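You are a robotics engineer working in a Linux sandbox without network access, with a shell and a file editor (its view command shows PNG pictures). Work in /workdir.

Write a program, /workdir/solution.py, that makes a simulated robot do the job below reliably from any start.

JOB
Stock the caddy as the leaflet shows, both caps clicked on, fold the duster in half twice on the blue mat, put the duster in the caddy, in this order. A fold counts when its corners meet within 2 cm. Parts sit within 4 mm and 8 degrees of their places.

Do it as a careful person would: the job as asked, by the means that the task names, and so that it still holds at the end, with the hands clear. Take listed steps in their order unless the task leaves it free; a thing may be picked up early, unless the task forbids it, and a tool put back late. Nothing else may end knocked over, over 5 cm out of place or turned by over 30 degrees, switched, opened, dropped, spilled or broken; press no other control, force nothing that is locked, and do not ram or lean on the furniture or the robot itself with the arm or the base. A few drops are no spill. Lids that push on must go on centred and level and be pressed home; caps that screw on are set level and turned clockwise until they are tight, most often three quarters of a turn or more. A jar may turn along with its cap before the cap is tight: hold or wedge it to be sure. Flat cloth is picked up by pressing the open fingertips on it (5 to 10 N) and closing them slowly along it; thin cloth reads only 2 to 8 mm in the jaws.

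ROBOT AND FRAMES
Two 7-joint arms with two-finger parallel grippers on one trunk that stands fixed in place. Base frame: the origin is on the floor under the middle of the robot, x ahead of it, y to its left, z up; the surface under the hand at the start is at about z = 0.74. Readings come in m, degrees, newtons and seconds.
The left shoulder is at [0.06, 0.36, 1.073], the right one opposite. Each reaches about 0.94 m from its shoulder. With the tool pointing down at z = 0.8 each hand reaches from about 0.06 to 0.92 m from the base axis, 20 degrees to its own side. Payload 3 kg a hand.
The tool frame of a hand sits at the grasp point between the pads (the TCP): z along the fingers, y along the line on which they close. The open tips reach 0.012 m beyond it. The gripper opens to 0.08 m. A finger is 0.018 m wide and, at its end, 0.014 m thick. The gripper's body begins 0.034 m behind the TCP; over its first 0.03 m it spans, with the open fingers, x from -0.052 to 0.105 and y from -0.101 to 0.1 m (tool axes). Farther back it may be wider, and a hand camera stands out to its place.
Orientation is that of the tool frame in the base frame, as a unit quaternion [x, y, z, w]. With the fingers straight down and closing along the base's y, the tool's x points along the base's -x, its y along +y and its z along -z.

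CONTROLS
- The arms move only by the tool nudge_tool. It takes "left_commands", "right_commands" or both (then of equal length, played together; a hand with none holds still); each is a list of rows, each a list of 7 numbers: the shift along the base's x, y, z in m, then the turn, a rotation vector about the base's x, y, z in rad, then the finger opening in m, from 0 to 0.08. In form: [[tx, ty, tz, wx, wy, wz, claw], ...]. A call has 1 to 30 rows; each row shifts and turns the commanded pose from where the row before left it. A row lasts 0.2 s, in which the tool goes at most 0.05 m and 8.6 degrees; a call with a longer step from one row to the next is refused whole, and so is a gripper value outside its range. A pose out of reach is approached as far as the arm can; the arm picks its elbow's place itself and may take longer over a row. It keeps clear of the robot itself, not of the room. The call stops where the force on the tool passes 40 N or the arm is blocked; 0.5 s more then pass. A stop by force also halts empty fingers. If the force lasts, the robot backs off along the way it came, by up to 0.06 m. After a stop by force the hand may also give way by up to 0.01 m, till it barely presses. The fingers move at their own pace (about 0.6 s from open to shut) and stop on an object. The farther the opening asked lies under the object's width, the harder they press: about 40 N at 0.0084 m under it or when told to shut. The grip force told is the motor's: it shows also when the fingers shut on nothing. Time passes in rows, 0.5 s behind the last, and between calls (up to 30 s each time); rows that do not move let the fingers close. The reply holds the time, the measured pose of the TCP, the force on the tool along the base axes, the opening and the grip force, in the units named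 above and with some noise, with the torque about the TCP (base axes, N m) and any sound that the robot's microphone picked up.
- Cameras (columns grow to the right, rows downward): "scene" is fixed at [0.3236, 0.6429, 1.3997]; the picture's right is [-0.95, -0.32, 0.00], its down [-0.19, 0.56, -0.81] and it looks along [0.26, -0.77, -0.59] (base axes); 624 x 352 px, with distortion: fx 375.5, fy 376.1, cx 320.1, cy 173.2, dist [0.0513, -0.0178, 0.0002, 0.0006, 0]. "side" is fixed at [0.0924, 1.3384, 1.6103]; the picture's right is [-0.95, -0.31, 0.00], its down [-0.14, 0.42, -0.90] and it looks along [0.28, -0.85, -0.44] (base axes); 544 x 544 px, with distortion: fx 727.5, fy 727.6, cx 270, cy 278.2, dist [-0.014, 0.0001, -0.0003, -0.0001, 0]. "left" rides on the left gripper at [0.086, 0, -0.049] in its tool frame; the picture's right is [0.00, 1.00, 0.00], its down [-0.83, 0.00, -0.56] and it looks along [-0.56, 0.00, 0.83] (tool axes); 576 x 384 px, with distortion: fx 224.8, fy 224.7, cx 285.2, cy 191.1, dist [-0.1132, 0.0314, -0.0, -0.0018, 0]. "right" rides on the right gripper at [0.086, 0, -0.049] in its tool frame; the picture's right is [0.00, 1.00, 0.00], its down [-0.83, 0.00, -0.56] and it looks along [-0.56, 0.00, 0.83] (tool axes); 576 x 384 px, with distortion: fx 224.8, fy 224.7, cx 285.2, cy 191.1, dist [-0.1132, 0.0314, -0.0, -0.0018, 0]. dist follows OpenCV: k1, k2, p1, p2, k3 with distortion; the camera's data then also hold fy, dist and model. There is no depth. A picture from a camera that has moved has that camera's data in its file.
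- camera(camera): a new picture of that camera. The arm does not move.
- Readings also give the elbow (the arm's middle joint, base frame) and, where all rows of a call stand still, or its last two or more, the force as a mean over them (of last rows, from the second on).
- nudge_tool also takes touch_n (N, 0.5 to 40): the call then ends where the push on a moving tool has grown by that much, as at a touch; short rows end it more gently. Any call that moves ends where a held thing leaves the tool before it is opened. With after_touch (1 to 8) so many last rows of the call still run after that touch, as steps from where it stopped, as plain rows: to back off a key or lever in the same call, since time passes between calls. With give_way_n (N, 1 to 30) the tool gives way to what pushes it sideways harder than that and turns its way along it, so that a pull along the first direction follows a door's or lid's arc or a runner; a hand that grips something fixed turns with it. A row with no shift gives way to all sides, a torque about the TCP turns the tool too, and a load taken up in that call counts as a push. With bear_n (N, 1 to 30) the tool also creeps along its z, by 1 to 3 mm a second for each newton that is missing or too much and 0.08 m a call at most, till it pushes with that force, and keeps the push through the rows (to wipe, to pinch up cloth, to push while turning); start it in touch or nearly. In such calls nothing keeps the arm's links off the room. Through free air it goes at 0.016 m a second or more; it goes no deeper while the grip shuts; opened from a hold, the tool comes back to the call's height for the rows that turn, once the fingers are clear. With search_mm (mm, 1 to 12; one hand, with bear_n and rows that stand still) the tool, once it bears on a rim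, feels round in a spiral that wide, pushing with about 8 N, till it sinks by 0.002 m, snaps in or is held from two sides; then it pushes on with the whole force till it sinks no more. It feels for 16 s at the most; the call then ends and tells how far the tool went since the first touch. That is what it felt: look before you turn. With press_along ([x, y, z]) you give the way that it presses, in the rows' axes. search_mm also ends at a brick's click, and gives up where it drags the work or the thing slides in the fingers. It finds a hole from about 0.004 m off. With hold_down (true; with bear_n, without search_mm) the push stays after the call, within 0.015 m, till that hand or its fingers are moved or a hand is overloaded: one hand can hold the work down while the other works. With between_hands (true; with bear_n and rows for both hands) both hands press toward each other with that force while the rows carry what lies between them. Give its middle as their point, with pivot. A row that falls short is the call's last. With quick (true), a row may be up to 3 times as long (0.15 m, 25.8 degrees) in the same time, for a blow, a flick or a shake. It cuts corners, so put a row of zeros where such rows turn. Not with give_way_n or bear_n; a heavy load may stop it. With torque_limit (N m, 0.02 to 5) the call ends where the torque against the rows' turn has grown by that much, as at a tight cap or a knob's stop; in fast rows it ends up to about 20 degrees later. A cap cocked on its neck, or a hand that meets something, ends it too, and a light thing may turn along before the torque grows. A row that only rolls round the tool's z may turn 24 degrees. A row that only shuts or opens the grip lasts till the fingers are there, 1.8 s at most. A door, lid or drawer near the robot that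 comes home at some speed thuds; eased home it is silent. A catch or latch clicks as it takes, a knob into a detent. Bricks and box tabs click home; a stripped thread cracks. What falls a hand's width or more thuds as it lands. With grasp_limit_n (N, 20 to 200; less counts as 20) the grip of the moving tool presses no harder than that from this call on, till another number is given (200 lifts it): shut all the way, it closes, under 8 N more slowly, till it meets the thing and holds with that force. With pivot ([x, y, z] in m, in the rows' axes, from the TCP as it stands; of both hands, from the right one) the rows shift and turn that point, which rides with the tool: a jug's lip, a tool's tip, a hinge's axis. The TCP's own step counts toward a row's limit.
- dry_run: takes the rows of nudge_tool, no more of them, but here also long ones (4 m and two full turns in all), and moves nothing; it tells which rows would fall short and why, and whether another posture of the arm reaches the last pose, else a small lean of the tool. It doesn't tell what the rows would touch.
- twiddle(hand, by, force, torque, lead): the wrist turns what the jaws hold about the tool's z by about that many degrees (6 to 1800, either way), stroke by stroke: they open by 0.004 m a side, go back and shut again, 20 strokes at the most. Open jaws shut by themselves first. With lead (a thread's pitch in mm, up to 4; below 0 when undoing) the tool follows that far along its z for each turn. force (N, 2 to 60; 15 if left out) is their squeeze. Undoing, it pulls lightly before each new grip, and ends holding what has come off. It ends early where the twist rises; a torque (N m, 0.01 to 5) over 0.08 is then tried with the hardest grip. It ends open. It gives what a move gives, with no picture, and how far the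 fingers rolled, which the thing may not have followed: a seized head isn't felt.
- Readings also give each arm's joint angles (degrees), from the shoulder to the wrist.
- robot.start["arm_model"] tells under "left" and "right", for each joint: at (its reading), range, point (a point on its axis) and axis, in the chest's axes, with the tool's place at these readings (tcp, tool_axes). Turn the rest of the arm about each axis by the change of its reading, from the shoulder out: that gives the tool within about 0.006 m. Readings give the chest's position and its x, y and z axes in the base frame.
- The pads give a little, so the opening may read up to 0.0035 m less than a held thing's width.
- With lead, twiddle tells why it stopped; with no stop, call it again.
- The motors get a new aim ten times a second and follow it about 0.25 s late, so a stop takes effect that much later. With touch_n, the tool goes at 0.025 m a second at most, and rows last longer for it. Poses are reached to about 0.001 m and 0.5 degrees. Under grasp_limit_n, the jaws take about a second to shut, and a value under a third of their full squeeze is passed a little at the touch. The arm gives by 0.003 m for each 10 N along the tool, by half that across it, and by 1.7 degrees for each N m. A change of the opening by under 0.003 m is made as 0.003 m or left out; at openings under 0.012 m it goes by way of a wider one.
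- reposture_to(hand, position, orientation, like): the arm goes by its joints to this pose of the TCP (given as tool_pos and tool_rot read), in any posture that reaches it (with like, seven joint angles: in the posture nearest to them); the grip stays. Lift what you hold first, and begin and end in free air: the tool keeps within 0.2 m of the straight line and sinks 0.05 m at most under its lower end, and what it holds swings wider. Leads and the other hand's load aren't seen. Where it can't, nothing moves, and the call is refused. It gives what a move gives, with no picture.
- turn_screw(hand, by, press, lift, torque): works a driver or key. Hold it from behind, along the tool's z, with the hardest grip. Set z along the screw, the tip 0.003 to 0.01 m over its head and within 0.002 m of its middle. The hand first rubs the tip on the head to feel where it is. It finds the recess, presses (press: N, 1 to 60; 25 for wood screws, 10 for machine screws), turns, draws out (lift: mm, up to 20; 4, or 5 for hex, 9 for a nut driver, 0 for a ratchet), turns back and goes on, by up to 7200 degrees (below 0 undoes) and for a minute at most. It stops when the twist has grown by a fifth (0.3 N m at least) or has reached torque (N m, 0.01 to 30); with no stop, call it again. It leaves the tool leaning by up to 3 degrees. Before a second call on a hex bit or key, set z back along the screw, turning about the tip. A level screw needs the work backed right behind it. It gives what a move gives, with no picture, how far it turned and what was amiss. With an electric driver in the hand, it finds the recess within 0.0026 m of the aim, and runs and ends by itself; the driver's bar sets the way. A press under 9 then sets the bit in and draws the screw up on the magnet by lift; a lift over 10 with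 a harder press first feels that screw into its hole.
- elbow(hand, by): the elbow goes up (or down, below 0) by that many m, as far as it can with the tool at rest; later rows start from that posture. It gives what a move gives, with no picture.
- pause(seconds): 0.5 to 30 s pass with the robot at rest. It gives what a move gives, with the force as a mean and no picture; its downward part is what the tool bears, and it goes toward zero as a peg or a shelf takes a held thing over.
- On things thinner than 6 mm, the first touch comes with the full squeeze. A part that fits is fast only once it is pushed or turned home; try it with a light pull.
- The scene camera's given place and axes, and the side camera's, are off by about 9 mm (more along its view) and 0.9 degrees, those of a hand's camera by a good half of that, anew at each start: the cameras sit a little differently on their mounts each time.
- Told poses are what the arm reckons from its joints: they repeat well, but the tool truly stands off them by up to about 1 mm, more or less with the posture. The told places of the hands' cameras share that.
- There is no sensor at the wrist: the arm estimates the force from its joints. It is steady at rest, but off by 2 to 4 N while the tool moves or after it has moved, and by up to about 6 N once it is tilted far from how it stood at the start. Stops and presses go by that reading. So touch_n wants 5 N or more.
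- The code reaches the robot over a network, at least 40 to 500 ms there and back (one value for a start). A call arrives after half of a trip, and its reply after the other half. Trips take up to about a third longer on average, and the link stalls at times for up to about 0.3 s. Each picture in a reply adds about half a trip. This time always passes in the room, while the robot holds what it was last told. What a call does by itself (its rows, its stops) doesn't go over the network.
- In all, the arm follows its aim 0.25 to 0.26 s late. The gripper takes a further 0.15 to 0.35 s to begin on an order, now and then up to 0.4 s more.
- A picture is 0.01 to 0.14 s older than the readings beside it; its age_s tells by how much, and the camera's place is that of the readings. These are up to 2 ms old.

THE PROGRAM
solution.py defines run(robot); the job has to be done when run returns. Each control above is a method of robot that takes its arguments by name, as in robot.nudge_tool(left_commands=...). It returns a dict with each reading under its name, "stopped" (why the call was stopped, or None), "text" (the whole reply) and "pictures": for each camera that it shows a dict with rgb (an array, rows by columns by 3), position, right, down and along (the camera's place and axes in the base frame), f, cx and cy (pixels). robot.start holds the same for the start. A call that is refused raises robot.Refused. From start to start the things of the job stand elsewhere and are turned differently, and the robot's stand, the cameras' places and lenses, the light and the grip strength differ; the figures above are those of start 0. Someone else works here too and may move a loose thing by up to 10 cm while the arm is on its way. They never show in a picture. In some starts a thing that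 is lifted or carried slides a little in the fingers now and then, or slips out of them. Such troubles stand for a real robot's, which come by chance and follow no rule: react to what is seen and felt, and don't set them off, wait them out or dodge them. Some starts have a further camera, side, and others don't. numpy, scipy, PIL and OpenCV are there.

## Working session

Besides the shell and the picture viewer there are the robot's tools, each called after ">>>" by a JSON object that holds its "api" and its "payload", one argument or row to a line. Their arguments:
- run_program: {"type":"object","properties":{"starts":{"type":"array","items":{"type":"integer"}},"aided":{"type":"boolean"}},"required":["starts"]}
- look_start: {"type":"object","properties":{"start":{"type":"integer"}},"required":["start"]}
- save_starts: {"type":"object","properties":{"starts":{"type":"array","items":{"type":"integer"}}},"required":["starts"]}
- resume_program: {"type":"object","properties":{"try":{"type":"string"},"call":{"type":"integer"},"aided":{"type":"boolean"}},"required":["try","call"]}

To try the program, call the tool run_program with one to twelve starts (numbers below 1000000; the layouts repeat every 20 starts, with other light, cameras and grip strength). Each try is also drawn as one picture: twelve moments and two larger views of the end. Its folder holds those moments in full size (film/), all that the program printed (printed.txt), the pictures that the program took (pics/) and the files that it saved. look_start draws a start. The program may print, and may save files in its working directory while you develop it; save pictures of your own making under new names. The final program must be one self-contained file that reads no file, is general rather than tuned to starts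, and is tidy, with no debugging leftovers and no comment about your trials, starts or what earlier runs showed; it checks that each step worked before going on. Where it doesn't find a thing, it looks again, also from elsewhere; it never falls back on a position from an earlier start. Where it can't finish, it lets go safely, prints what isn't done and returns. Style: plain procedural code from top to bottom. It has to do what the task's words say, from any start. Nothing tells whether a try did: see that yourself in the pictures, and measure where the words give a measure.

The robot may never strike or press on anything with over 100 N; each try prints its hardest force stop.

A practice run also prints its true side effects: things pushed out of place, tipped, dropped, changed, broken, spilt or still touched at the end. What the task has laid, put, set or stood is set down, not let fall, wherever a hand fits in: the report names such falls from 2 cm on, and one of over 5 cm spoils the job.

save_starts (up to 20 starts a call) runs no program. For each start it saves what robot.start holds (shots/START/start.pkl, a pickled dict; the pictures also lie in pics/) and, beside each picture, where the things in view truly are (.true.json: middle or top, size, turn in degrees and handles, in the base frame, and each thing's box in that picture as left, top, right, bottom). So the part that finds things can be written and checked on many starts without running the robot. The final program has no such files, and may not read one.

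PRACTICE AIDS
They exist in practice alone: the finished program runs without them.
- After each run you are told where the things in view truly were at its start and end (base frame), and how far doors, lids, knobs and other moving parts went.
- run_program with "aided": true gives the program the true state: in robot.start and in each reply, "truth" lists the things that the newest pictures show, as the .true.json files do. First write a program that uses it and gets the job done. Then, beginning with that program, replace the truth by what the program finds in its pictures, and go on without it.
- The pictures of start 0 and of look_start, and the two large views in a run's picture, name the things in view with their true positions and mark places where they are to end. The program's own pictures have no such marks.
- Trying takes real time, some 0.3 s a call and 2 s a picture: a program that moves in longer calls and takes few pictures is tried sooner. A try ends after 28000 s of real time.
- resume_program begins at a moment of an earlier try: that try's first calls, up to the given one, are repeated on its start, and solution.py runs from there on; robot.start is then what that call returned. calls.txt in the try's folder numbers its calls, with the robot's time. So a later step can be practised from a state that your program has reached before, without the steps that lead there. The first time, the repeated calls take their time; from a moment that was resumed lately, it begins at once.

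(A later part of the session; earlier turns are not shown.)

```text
truly, parts that move: postal box lid flap turns from 90 (shut) to 0 (open) degrees: 0 at the start, 0 to 0 on the way, 0 at the end; postal box lid turns from 90 (shut) to 0 (open) degrees: 0 at the start, 0 to 0 on the way, 0 at the end; postal box left lid wing turns from 90 (shut) to 0 (open) degrees: 0 at the start, 0 to 0 on the way, 0 at the end; postal box right lid wing turns from 90 (shut) to 0 (open) degrees: 0 at the start, 0 to 0 on the way, 0 at the end; postal box back wall turns from 90 (shut) to 0 (open) degrees: -0 at the start, -0 to -0 on the way, -0 at the end; postal box left back ear turns from 90 (shut) to 0 (open) degrees: 0 at the start, 0 to 0 on the way, 0 at the end; postal box right back ear turns from 90 (shut) to 0 (open) degrees: 0 at the start, 0 to 0 on the way, 0 at the end; postal box left side turns from 90 (shut) to 0 (open) degrees: 0 at the start, 0 to 0 on the way, 0 at the end

start 415: the program ran to its end; ended at 700 s after 305 calls; force stops 2, the hardest at 40 N; side effects: none; picture: runs/079_start415/film.png
truly, at the start (base frame, m): screen spray middle [0.571, -0.144, 0.788], turned -168.0 degrees; swab tube middle [0.734, -0.421, 0.775], turned -102.0 degrees; dusting brush middle [0.667, -0.448, 0.777], turned 36.0 degrees; key cleaner middle [0.526, -0.206, 0.78], turned -101.0 degrees; spray cap middle [0.642, -0.253, 0.753], turned -15.0 degrees; tube cap middle [0.537, -0.251, 0.748], turned -104.0 degrees; duster middle [0.479, 0.048, 0.76], its own corners [[0.435, 0.04, 0.741], [0.498, -0.027, 0.741], [0.445, -0.025, 0.77], [0.533, 0.139, 0.742]], 19% lying open; blue mat top [0.647, -0.157, 0.74], turned -90.0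 degrees; caddy top [0.442, -0.386, 0.744], turned -90.0 degrees; caddy middle [0.474, -0.386, 0.752], turned -90.0 degrees; caddy leaflet middle [0.83, -0.136, 0.873], turned -91.0 degrees; keyboard middle [0.19, -0.708, 1.044], turned -180.0 degrees; postal box lid flap middle [0.502, 0.3, 0.741], turned to 0.0 degrees (shut 90.0, open 0.0)
truly, at the end (base frame, m): screen spray middle [0.567, -0.319, 0.792], turned -172.0 degrees; swab tube middle [0.567, -0.37, 0.779], turned -54.0 degrees; dusting brush middle [0.567, -0.416, 0.781], turned 90.0 degrees; key cleaner middle [0.566, -0.457, 0.784], turned -100.0 degrees; spray cap middle [0.567, -0.319, 0.831], turned -11.0 degrees; tube cap middle [0.567, -0.37, 0.815], turned -89.0 degrees; duster middle [0.442, -0.377, 0.749], its own corners [[0.38, -0.307, 0.745], [0.382, -0.315, 0.752], [0.386, -0.301, 0.752], [0.38, -0.308, 0.753]], 26% lying open; blue mat top [0.647, -0.157, 0.74], turned -90.0 degrees; caddy top [0.442, -0.385, 0.744], turned -90.0 degrees; caddy middle [0.474, -0.385, 0.752], turned -90.0 degrees; postal box lid middle [0.502, 0.397, 0.741], turned to 0.0 degrees (shut 90.0, open 0.0); postal box right lid wing middle [0.39, 0.394, 0.741], turned to 0.0 degrees (shut 90.0, open 0.0); postal box back wall middle [0.502, 0.499, 0.741], turned to -0.0 degrees (shut 90.0, open 0.0); postal box right back ear middle [0.38, 0.5, 0.741], turned to 0.0 degrees (shut 90.0, open 0.0); postal box lid flap middle [0.502, 0.3, 0.741], turned to 0.0 degrees (shut 90.0, open 0.0); postal box left lid wing middle [0.614, 0.394, 0.741], turned to 0.0 degrees (shut 90.0, open 0.0)
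truly, parts that move: postal box lid flap turns from 90 (shut) to 0 (open) degrees: 0 at the start, 0 to 0 on the way, 0 at the end; postal box right lid wing turns from 90 (shut) to 0 (open) degrees: 0 at the start, 0 to 0 on the way, 0 at the end; postal box lid turns from 90 (shut) to 0 (open) degrees: 0 at the start, 0 to 0 on the way, 0 at the end; postal box back wall turns from 90 (shut) to 0 (open) degrees: -0 at the start, -0 to -0 on the way, -0 at the end; postal box left lid wing turns from 90 (shut) to 0 (open) degrees: 0 at the start, 0 to 0 on the way, 0 at the end; postal box right back ear turns from 90 (shut) to 0 (open) degrees: 0 at the start, 0 to 0 on the way, 0 at the end; postal box left back ear turns from 90 (shut) to 0 (open) degrees: 0 at the start, 0 to 0 on the way, 0 at the end

start 416: the program ran to its end; ended at 697 s after 310 calls; force stops 0; side effects: none; picture: runs/079_start416/film.png
truly, at the start (base frame, m): screen spray middle [0.513, -0.295, 0.788], turned -2.0 degrees; swab tube middle [0.77, -0.458, 0.775], turned 111.0 degrees; dusting brush middle [0.805, -0.362, 0.777], turned 169.0 degrees; key cleaner middle [0.81, -0.315, 0.78], turned -90.0 degrees; spray cap middle [0.63, -0.261, 0.753], turned -147.0 degrees; tube cap middle [0.67, -0.211, 0.748], turned 10.0 degrees; duster middle [0.572, -0.108, 0.765], its own corners [[0.529, -0.119, 0.741], [0.587, -0.197, 0.741], [0.541, -0.183, 0.743], [0.59, -0.017, 0.742]], 17% lying open; blue mat top [0.747, -0.207, 0.74], turned -90.0 degrees; caddy top [0.542, -0.436, 0.744], turned -90.0 degrees; keyboard middle [0.29, -0.758, 1.044], turned -180.0 degrees; caddy middle [0.574, -0.436, 0.752], turned -90.0 degrees; postal box lid flap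 middle [0.602, 0.25, 0.741], turned to 0.0 degrees (shut 90.0, open 0.0)
truly, at the end (base frame, m): screen spray middle [0.667, -0.368, 0.792], turned -11.0 degrees; swab tube middle [0.667, -0.42, 0.779], turned 113.0 degrees; dusting brush middle [0.666, -0.466, 0.781], turned -156.0 degrees; key cleaner middle [0.665, -0.507, 0.784], turned -48.0 degrees; spray cap middle [0.667, -0.368, 0.831], turned -151.0 degrees; tube cap middle [0.667, -0.42, 0.815], turned -7.0 degrees; duster middle [0.544, -0.422, 0.749], its own corners [[0.483, -0.354, 0.747], [0.484, -0.355, 0.756], [0.489, -0.348, 0.759], [0.481, -0.357, 0.752]], 26% lying open; blue mat top [0.747, -0.207, 0.74], turned -90.0 degrees; caddy top [0.542, -0.435, 0.744], turned -90.0 degrees; caddy middle [0.574, -0.435, 0.752], turned -90.0 degrees; postal box right lid wing middle [0.49, 0.344, 0.741], turned to 0.0 degrees (shut 90.0, open 0.0); postal box right back ear middle [0.48, 0.45, 0.741], turned to 0.0 degrees (shut 90.0, open 0.0); postal box lid middle [0.602, 0.347, 0.741], turned to 0.0 degrees (shut 90.0, open 0.0); postal box back wall middle [0.602, 0.449, 0.741], turned to -0.0 degrees (shut 90.0, open 0.0); postal box lid flap middle [0.602, 0.25, 0.741], turned to 0.0 degrees (shut 90.0, open 0.0); postal box right side middle [0.48, 0.557, 0.741], turned to 0.0 degrees (shut 90.0, open 0.0)
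truly, parts that move: postal box lid flap turns from 90 (shut) to 0 (open) degrees: 0 at the start, 0 to 0 on the way, 0 at the end; postal box right lid wing turns from 90 (shut) to 0 (open) degrees: 0 at the start, 0 to 0 on the way, 0 at the end; postal box lid turns from 90 (shut) to 0 (open) degrees: 0 at the start, 0 to 0 on the way, 0 at the end; postal box back wall turns from 90 (shut) to 0 (open) degrees: -0 at the start, -0 to -0 on the way, -0 at the end; postal box right back ear turns from 90 (shut) to 0 (open) degrees: 0 at the start, 0 to 0 on the way, 0 at the end; postal box right side turns from 90 (shut) to 0 (open) degrees: 0 at the start, 0 to 0 on the way, 0 at the end; postal box left lid wing turns from 90 (shut) to 0 (open) degrees: 0 at the start, 0 to 0 on the way, 0 at the end; postal box left back ear turns from 90 (shut) to 0 (open) degrees: 0 at the start, 0 to 0 on the way, 0 at the end

start 417: the program ran to its end; ended at 764 s after 307 calls; force stops 0; side effects: none; picture: runs/079_start417/film.png
truly, at the start (base frame, m): screen spray middle [0.651, -0.17, 0.788], turned -22.0 degrees; swab tube middle [0.757, -0.409, 0.775], turned -101.0 degrees; dusting brush middle [0.788, -0.277, 0.777], turned -20.0 degrees; key cleaner middle [0.656, -0.252, 0.78], turned -58.0 degrees; spray cap middle [0.569, -0.129, 0.753], turned -162.0 degrees; tube cap middle [0.547, -0.082, 0.748], turned 89.0 degrees; duster middle [0.557, 0.035, 0.767], its own corners [[0.522, 0.03, 0.741], [0.553, -0.055, 0.741], [0.498, -0.026, 0.741], [0.591, 0.067, 0.747]], 17% lying open; blue mat top [0.747, -0.157, 0.74], turned -90.0 degrees; caddy top [0.542, -0.386, 0.744], turned -90.0 degrees; caddy middle [0.574, -0.386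, 0.752], turned -90.0 degrees; postal box lid flap middle [0.602, 0.3, 0.741], turned to 0.0 degrees (shut 90.0, open 0.0); keyboard middle [0.29, -0.708, 1.044], turned -180.0 degrees; postal box right lid wing middle [0.49, 0.394, 0.741], turned to 0.0 degrees (shut 90.0, open 0.0)
truly, at the end (base frame, m): screen spray middle [0.667, -0.319, 0.792], turned -21.0 degrees; swab tube middle [0.667, -0.37, 0.779], turned -96.0 degrees; dusting brush middle [0.666, -0.415, 0.781], turned 6.0 degrees; key cleaner middle [0.666, -0.459, 0.784], turned 178.0 degrees; spray cap middle [0.667, -0.319, 0.831], turned -160.0 degrees; tube cap middle [0.667, -0.37, 0.815], turned 82.0 degrees; duster middle [0.541, -0.37, 0.749], its own corners [[0.479, -0.301, 0.747], [0.479, -0.309, 0.754], [0.483, -0.298, 0.753], [0.486, -0.298, 0.746]], 26% lying open; blue mat top [0.747, -0.157, 0.74], turned -90.0 degrees; caddy top [0.542, -0.385, 0.744], turned -90.0 degrees; caddy middle [0.574, -0.385, 0.752], turned -90.0 degrees; postal box right lid wing middle [0.49, 0.394, 0.741], turned to 0.0 degrees (shut 90.0, open 0.0); postal box right back ear middle [0.48, 0.5, 0.741], turned to 0.0 degrees (shut 90.0, open 0.0); postal box lid middle [0.602, 0.397, 0.741], turned to 0.0 degrees (shut 90.0, open 0.0); postal box back wall middle [0.602, 0.499, 0.741], turned to -0.0 degrees (shut 90.0, open 0.0); postal box lid flap middle [0.602, 0.3, 0.741], turned to 0.0 degrees (shut 90.0, open 0.0); postal box right side middle [0.48, 0.607, 0.741], turned to 0.0 degrees (shut 90.0, open 0.0)
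truly, parts that move: postal box lid flap turns from 90 (shut) to 0 (open) degrees: 0 at the start, 0 to 0 on the way, 0 at the end; postal box right lid wing turns from 90 (shut) to 0 (open) degrees: 0 at the start, 0 to 0 on the way, 0 at the end; postal box right back ear turns from 90 (shut) to 0 (open) degrees: 0 at the start, 0 to 0 on the way, 0 at the end; postal box lid turns from 90 (shut) to 0 (open) degrees: 0 at the start, 0 to 0 on the way, 0 at the end; postal box back wall turns from 90 (shut) to 0 (open) degrees: -0 at the start, -0 to -0 on the way, -0 at the end; postal box right side turns from 90 (shut) to 0 (open) degrees: 0 at the start, 0 to 0 on the way, 0 at the end; postal box left lid wing turns from 90 (shut) to 0 (open) degrees: 0 at the start, 0 to 0 on the way, 0 at the end; postal box left back ear turns from 90 (shut) to 0 (open) degrees: 0 at the start, 0 to 0 on the way, 0 at the end

start 418: the program ran to its end; ended at 740 s after 288 calls; force stops 0; side effects: none; picture: runs/079_start418/film.png
truly, at the start (base frame, m): screen spray middle [0.743, -0.264, 0.788], turned -170.0 degrees; swab tube middle [0.763, -0.448, 0.775], turned -108.0 degrees; dusting brush middle [0.591, -0.168, 0.777], turned -122.0 degrees; key cleaner middle [0.696, -0.283, 0.78], turned -97.0 degrees; spray cap middle [0.721, -0.21, 0.753], turned 160.0 degrees; tube cap middle [0.647, -0.293, 0.748], turned 89.0 degrees; duster middle [0.587, -0.079, 0.761], its own corners [[0.547, -0.099, 0.741], [0.617, -0.145, 0.741], [0.564, -0.131, 0.805], [0.614, 0.044, 0.742]], 21% lying open; blue mat top [0.697, -0.207, 0.74], turned -90.0 degrees; caddy top [0.506, -0.36, 0.744], turned 178.0 degrees; postal box lid flap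 middle [0.552, 0.25, 0.741], turned to 0.0 degrees (shut 90.0, open 0.0); caddy middle [0.505, -0.392, 0.752], turned 178.0 degrees; postal box right lid wing middle [0.44, 0.344, 0.741], turned to 0.0 degrees (shut 90.0, open 0.0); postal box lid middle [0.552, 0.347, 0.741], turned to 0.0 degrees (shut 90.0, open 0.0); postal box left lid wing middle [0.664, 0.344, 0.741], turned to 0.0 degrees (shut 90.0, open 0.0); keyboard middle [0.24, -0.758, 1.044], turned -180.0 degrees; postal box right back ear middle [0.43, 0.45, 0.741], turned to 0.0 degrees (shut 90.0, open 0.0)
truly, at the end (base frame, m): screen spray middle [0.568, -0.486, 0.792], turned -169.0 degrees; swab tube middle [0.517, -0.485, 0.779], turned -109.0 degrees; dusting brush middle [0.471, -0.482, 0.781], turned -61.0 degrees; key cleaner middle [0.43, -0.481, 0.784], turned -64.0 degrees; spray cap middle [0.568, -0.486, 0.831], turned 165.0 degrees; tube cap middle [0.517, -0.485, 0.815], turned 45.0 degrees; duster middle [0.51, -0.356, 0.749], its own corners [[0.576, -0.295, 0.747], [0.583, -0.293, 0.749], [0.575, -0.292, 0.751], [0.575, -0.296, 0.745]], 26% lying open; blue mat top [0.697, -0.207, 0.74], turned -90.0 degrees; caddy top [0.506, -0.36, 0.744], turned 178.0 degrees; caddy middle [0.505, -0.392, 0.752], turned 178.0 degrees; postal box right lid wing middle [0.44, 0.344, 0.741], turned to 0.0 degrees (shut 90.0, open 0.0); postal box right back ear middle [0.43, 0.45, 0.741], turned to 0.0 degrees (shut 90.0, open 0.0); postal box lid middle [0.552, 0.347, 0.741], turned to 0.0 degrees (shut 90.0, open 0.0); postal box back wall middle [0.552, 0.449, 0.741], turned to -0.0 degrees (shut 90.0, open 0.0); postal box lid flap middle [0.552, 0.25, 0.741], turned to 0.0 degrees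 (shut 90.0, open 0.0); postal box right side middle [0.43, 0.557, 0.741], turned to 0.0 degrees (shut 90.0, open 0.0)
truly, parts that move: postal box lid flap turns from 90 (shut) to 0 (open) degrees: 0 at the start, 0 to 0 on the way, 0 at the end; postal box right lid wing turns from 90 (shut) to 0 (open) degrees: 0 at the start, 0 to 0 on the way, 0 at the end; postal box lid turns from 90 (shut) to 0 (open) degrees: 0 at the start, 0 to 0 on the way, 0 at the end; postal box left lid wing turns from 90 (shut) to 0 (open) degrees: 0 at the start, 0 to 0 on the way, 0 at the end; postal box right back ear turns from 90 (shut) to 0 (open) degrees: 0 at the start, 0 to 0 on the way, 0 at the end; postal box back wall turns from 90 (shut) to 0 (open) degrees: -0 at the start, -0 to -0 on the way, -0 at the end; postal box right side turns from 90 (shut) to 0 (open) degrees: 0 at the start, 0 to 0 on the way, 0 at the end; tool box lid turns from 0 (shut) to 105 (open) degrees: -0 at the start, -0 to -0 on the way, -0 at the end

start 419: the program ran to its end; ended at 658 s after 304 calls; force stops 0; side effects: none; picture: runs/079_start419/film.png
truly, at the start (base frame, m): screen spray middle [0.563, -0.121, 0.788], turned 157.0 degrees; swab tube middle [0.737, -0.403, 0.775], turned 131.0 degrees; dusting brush middle [0.551, -0.184, 0.777], turned -102.0 degrees; key cleaner middle [0.671, -0.267, 0.78], turned -101.0 degrees; spray cap middle [0.671, -0.123, 0.753], turned 158.0 degrees; tube cap middle [0.786, -0.288, 0.748], turned -46.0 degrees; duster middle [0.541, -0.045, 0.762], its own corners [[0.514, -0.042, 0.741], [0.591, -0.117, 0.741], [0.521, -0.105, 0.774], [0.537, 0.067, 0.741]], 22% lying open; blue mat top [0.747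, -0.157, 0.74], turned -90.0 degrees; caddy top [0.542, -0.386, 0.744], turned -90.0 degrees; caddy middle [0.574, -0.386, 0.752], turned -90.0 degrees; keyboard middle [0.29, -0.708, 1.044], turned -180.0 degrees; postal box lid flap middle [0.602, 0.3, 0.741], turned to 0.0 degrees (shut 90.0, open 0.0); postal box right lid wing middle [0.49, 0.394, 0.741], turned to 0.0 degrees (shut 90.0, open 0.0); postal box lid middle [0.602, 0.397, 0.741], turned to 0.0 degrees (shut 90.0, open 0.0)
truly, at the end (base frame, m): screen spray middle [0.667, -0.319, 0.792], turned 143.0 degrees; swab tube middle [0.667, -0.37, 0.779], turned 127.0 degrees; dusting brush middle [0.666, -0.416, 0.781], turned -89.0 degrees; key cleaner middle [0.666, -0.457, 0.784], turned 136.0 degrees; spray cap middle [0.667, -0.319, 0.831], turned 148.0 degrees; tube cap middle [0.667, -0.37, 0.815], turned 67.0 degrees; duster middle [0.536, -0.369, 0.749], its own corners [[0.469, -0.303, 0.759], [0.472, -0.299, 0.745], [0.467, -0.31, 0.746], [0.47, -0.311, 0.745]], 26% lying open; blue mat top [0.747, -0.157, 0.74], turned -90.0 degrees; caddy top [0.542, -0.385, 0.744], turned -90.0 degrees; caddy middle [0.574, -0.385, 0.752], turned -90.0 degrees; postal box right lid wing middle [0.49, 0.394, 0.741], turned to 0.0 degrees (shut 90.0, open 0.0); postal box right back ear middle [0.48, 0.5, 0.741], turned to 0.0 degrees (shut 90.0, open 0.0); postal box lid middle [0.602, 0.397, 0.741], turned to 0.0 degrees (shut 90.0, open 0.0); postal box back wall middle [0.602, 0.499, 0.741], turned to -0.0 degrees (shut 90.0, open 0.0); postal box lid flap middle [0.602, 0.3, 0.741], turned to 0.0 degrees (shut 90.0, open 0.0); postal box middle [0.602, 0.607, 0.741], turned -180.0 degrees
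truly, parts that move: postal box lid flap turns from 90 (shut) to 0 (open) degrees: 0 at the start, 0 to 0 on the way, 0 at the end; postal box right lid wing turns from 90 (shut) to 0 (open) degrees: 0 at the start, 0 to 0 on the way, 0 at the end; postal box lid turns from 90 (shut) to 0 (open) degrees: 0 at the start, 0 to 0 on the way, 0 at the end; postal box right back ear turns from 90 (shut) to 0 (open) degrees: 0 at the start, 0 to 0 on the way, 0 at the end; postal box back wall turns from 90 (shut) to 0 (open) degrees: -0 at the start, -0 to -0 on the way, -0 at the end; postal box left lid wing turns from 90 (shut) to 0 (open) degrees: 0 at the start, 0 to 0 on the way, 0 at the end; postal box right side turns from 90 (shut) to 0 (open) degrees: 0 at the start, 0 to 0 on the way, 0 at the end; postal box left back ear turns from 90 (shut) to 0 (open) degrees: 0 at the start, 0 to 0 on the way, 0 at the end
```

```bash
cd /workdir && python fs.py 079
```

```text
079_400
 #6 m4 L(-5 -4) R(1 4) |F2 w4 (-3 -12)(-3 -14) 14/23 |S (-6 -10)(-5 -12) 13/15 est15 |
     T#10 w4 m14 (-2 -2 7)(-2 -21 4)(-2 -22 9) 22/24 est20 est6 |X (2 2 13)(-2 -8 5)(-2 -8 9) 11/13 OK
079_402
 #6 m8 L(2 0) R(-3 -2) |F2 w9 (7 6)(-22 -155) 164/165
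 #13 m12 L(3 -4) R(-3 -3)
 #19 m6 L(4 -5) R(2 -3) |F2 w3 (-1 6)(0 -12) 18/22 |S (-4 5)(-5 -9) 14/17 est0 |S (-4 6)(-5 -12) 18/20 est14 |
     T#24 w9 m8 (-1 -1 4)(-3 4 6)(-3 -14 13) 18/20 est21 est8 |X (-1 -1 1)(-2 6 2)(-2 1 15) 8/15 OK
079_403
 #6 m4 L(3 -3) R(-4 3) |F2 w5 (1 -33)(3 -50) 50/52 |S (0 13)(4 13) 16/17 est3 |
     T#10 w3 m9 (0 -1 1)(2 8 10)(5 -2 9) 10/13 est11 |X (0 -1 1)(2 8 10)(5 -2 9) 10/13 OK
079_404
 #11 m8 L(-4 4) R(-5 16)
 #16 m11 L(-13 -14) R(3 -13)
 #21 m2 L(-3 4) R(-3 8) |F2 w8 (-4 7)(8 -45) 53/58 |S (-5 9)(-4 10) 11/18 est0 |
     T#25 w5 m12 (1 6 9)(-6 1 18)(-2 -6 28) 12/29 est12 |X (1 6 9)(-6 1 18)(-2 -6 28) 12/29
 #43 m6 L(-7 -7) R(-5 -4) |F2 w3 (-8 -1)(-4 -20) 20/28 |S (-10 5)(-13 -14) 19/20 est17 |
     T#47 w6 m14 (-6 -10 5)(-9 -5 11)(-10 -22 6) 24/25 est16 est16 |X (-4 -6 3)(-5 4 12)(-6 -12 5) 16/18 OK
079_408
 #7 m8 L(18 30) R(-2 11)
 #17 m6 L(24 -6) R(-8 7) |F2 w4 (-7 -14)(3 -18) 33/42 |S (-9 -4)(-6 -9) 33/37 est6 |
     T#21 w3 m5 (25 -1 -1)(-6 -5 22)(-2 -15 18) 31/39 est28 est33
 #46 m5 L(-2 -5) R(-12 -18) |F2 w3 (2 2)(15 -12) 19/23 |S (-1 9)(-4 -10) 20/21 est41 |S (-2 11)(-13 -15) 28/31 est0 |
     T#51 w4 m11 (-1 0 2)(1 4 13)(-7 -23 1) 28/31 est0 |X (-1 0 2)(1 4 13)(-7 -23 1) 28/31 OK
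079_410
 #8 m4 L(-3 -3) R(-2 7) |F2 w8 (1 3)(10 -56) 60/61 |S (2 4)(0 -3) 9/12 est5 |
     T#12 w3 m5 (-2 -2 1)(4 1 10)(-2 -17 11) 19/21 est22 est19 est0 |X (4 10 -1)(8 10 16)(4 9 14) 13/20 OK
079_411
 Stopped: the duster does not lie flat.
 Not done: the duster does not lie in the caddy with its corners togeth
079_415
 #8 m3 L(2 -5) R(-1 1) |F2 w4 (5 7)(7 -5) 12/12 |S (3 8)(0 -4) 13/13 est14 |
     T#12 w10 m9 (0 -2 8)(5 7 7)(2 -8 7) 15/15 est16 est16 |X (0 -1 8)(5 7 7)(3 -8 7) 15/15 OK
079_416
 #8 m3 L(1 -5) R(1 -4) |F2 w4 (2 4)(2 -14) 18/21 |S (2 4)(-4 -10) 16/16 est18 |
     T#12 w10 m10 (-1 -4 5)(1 4 6)(-4 -13 8) 18/18 est17 est8 |X (-2 -3 5)(5 7 12)(1 -1 9) 12/15 OK
079_417
 #8 m7 L(10 -1) R(-2 4) |F2 w7 (5 -5)(8 -12) 14/19 |S (4 -2)(-1 -10) 13/15 est11 |
     T#12 w2 m14 (8 1 1)(6 -1 8)(5 -23 8) 24/25 est26 est11 |X (6 4 -1)(4 4 6)(1 -8 7) 13/15 OK
079_418
 #7 m5 L(-4 -1) R(4 3) |F2 w14 (6 4)(-2 0) 9/14 |S (-8 4)(-11 -1) 11/12 est6 |
     T#11 w10 m4 (-2 1 2)(-3 3 3)(-4 -9 7) 12/13 est14 est10 |X (-1 1 2)(-4 8 4)(-4 0 6) 9/9 OK
079_419
 #7 m3 L(-4 0) R(1 2) |F2 w4 (0 3)(-1 -13) 16/26 |S (-1 2)(-6 -9) 12/16 est15 |
     T#11 w3 m20 (-3 1 1)(0 2 3)(-17 -38 16) 43/45 est50 est25 est16 est11 |X (-3 1 1)(2 12 0)(-1 8 14) 12/16 OK
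```

```bash
cd /workdir && ls && wc -l src/*.py
```

```text
__pycache__
b.sh
cm.py
cv.py
cz.py
dev.py
ds.py
dt.py
ed.py
f1.py
f2.py
fin.sh
fs.py
l.sh
lint.py
ll.sh
mk.py
mont.py
ov.py
pics
pm.py
prof.py
pt.py
pv.py
rc.py
rl.py
rs.py
runs
shots
sm.py
solution.py
src
src_bak1
src_bak10
src_bak2
src_bak3
src_bak4
src_bak5
src_bak6
src_bak7
src_bak8
src_bak9
start0
t1.py
t10.py
t11.py
t2.py
t3.py
t4.py
t5.py
t6.py
t7.py
t8.py
t9.py
v
   142 src/a_motion.py
   182 src/b_vision.py
   340 src/c_things.py
   493 src/d_stock.py
   474 src/e_cloth.py
   232 src/f_fold.py
    40 src/g_run.py
     2 src/t_all.py
     8 src/t_cloth.py
    80 src/t_common.py
    12 src/t_elbow.py
     9 src/t_fold.py
    13 src/t_points.py
    10 src/t_stock.py
    22 src/t_x.py
    24 src/t_y.py
  2083 total
```

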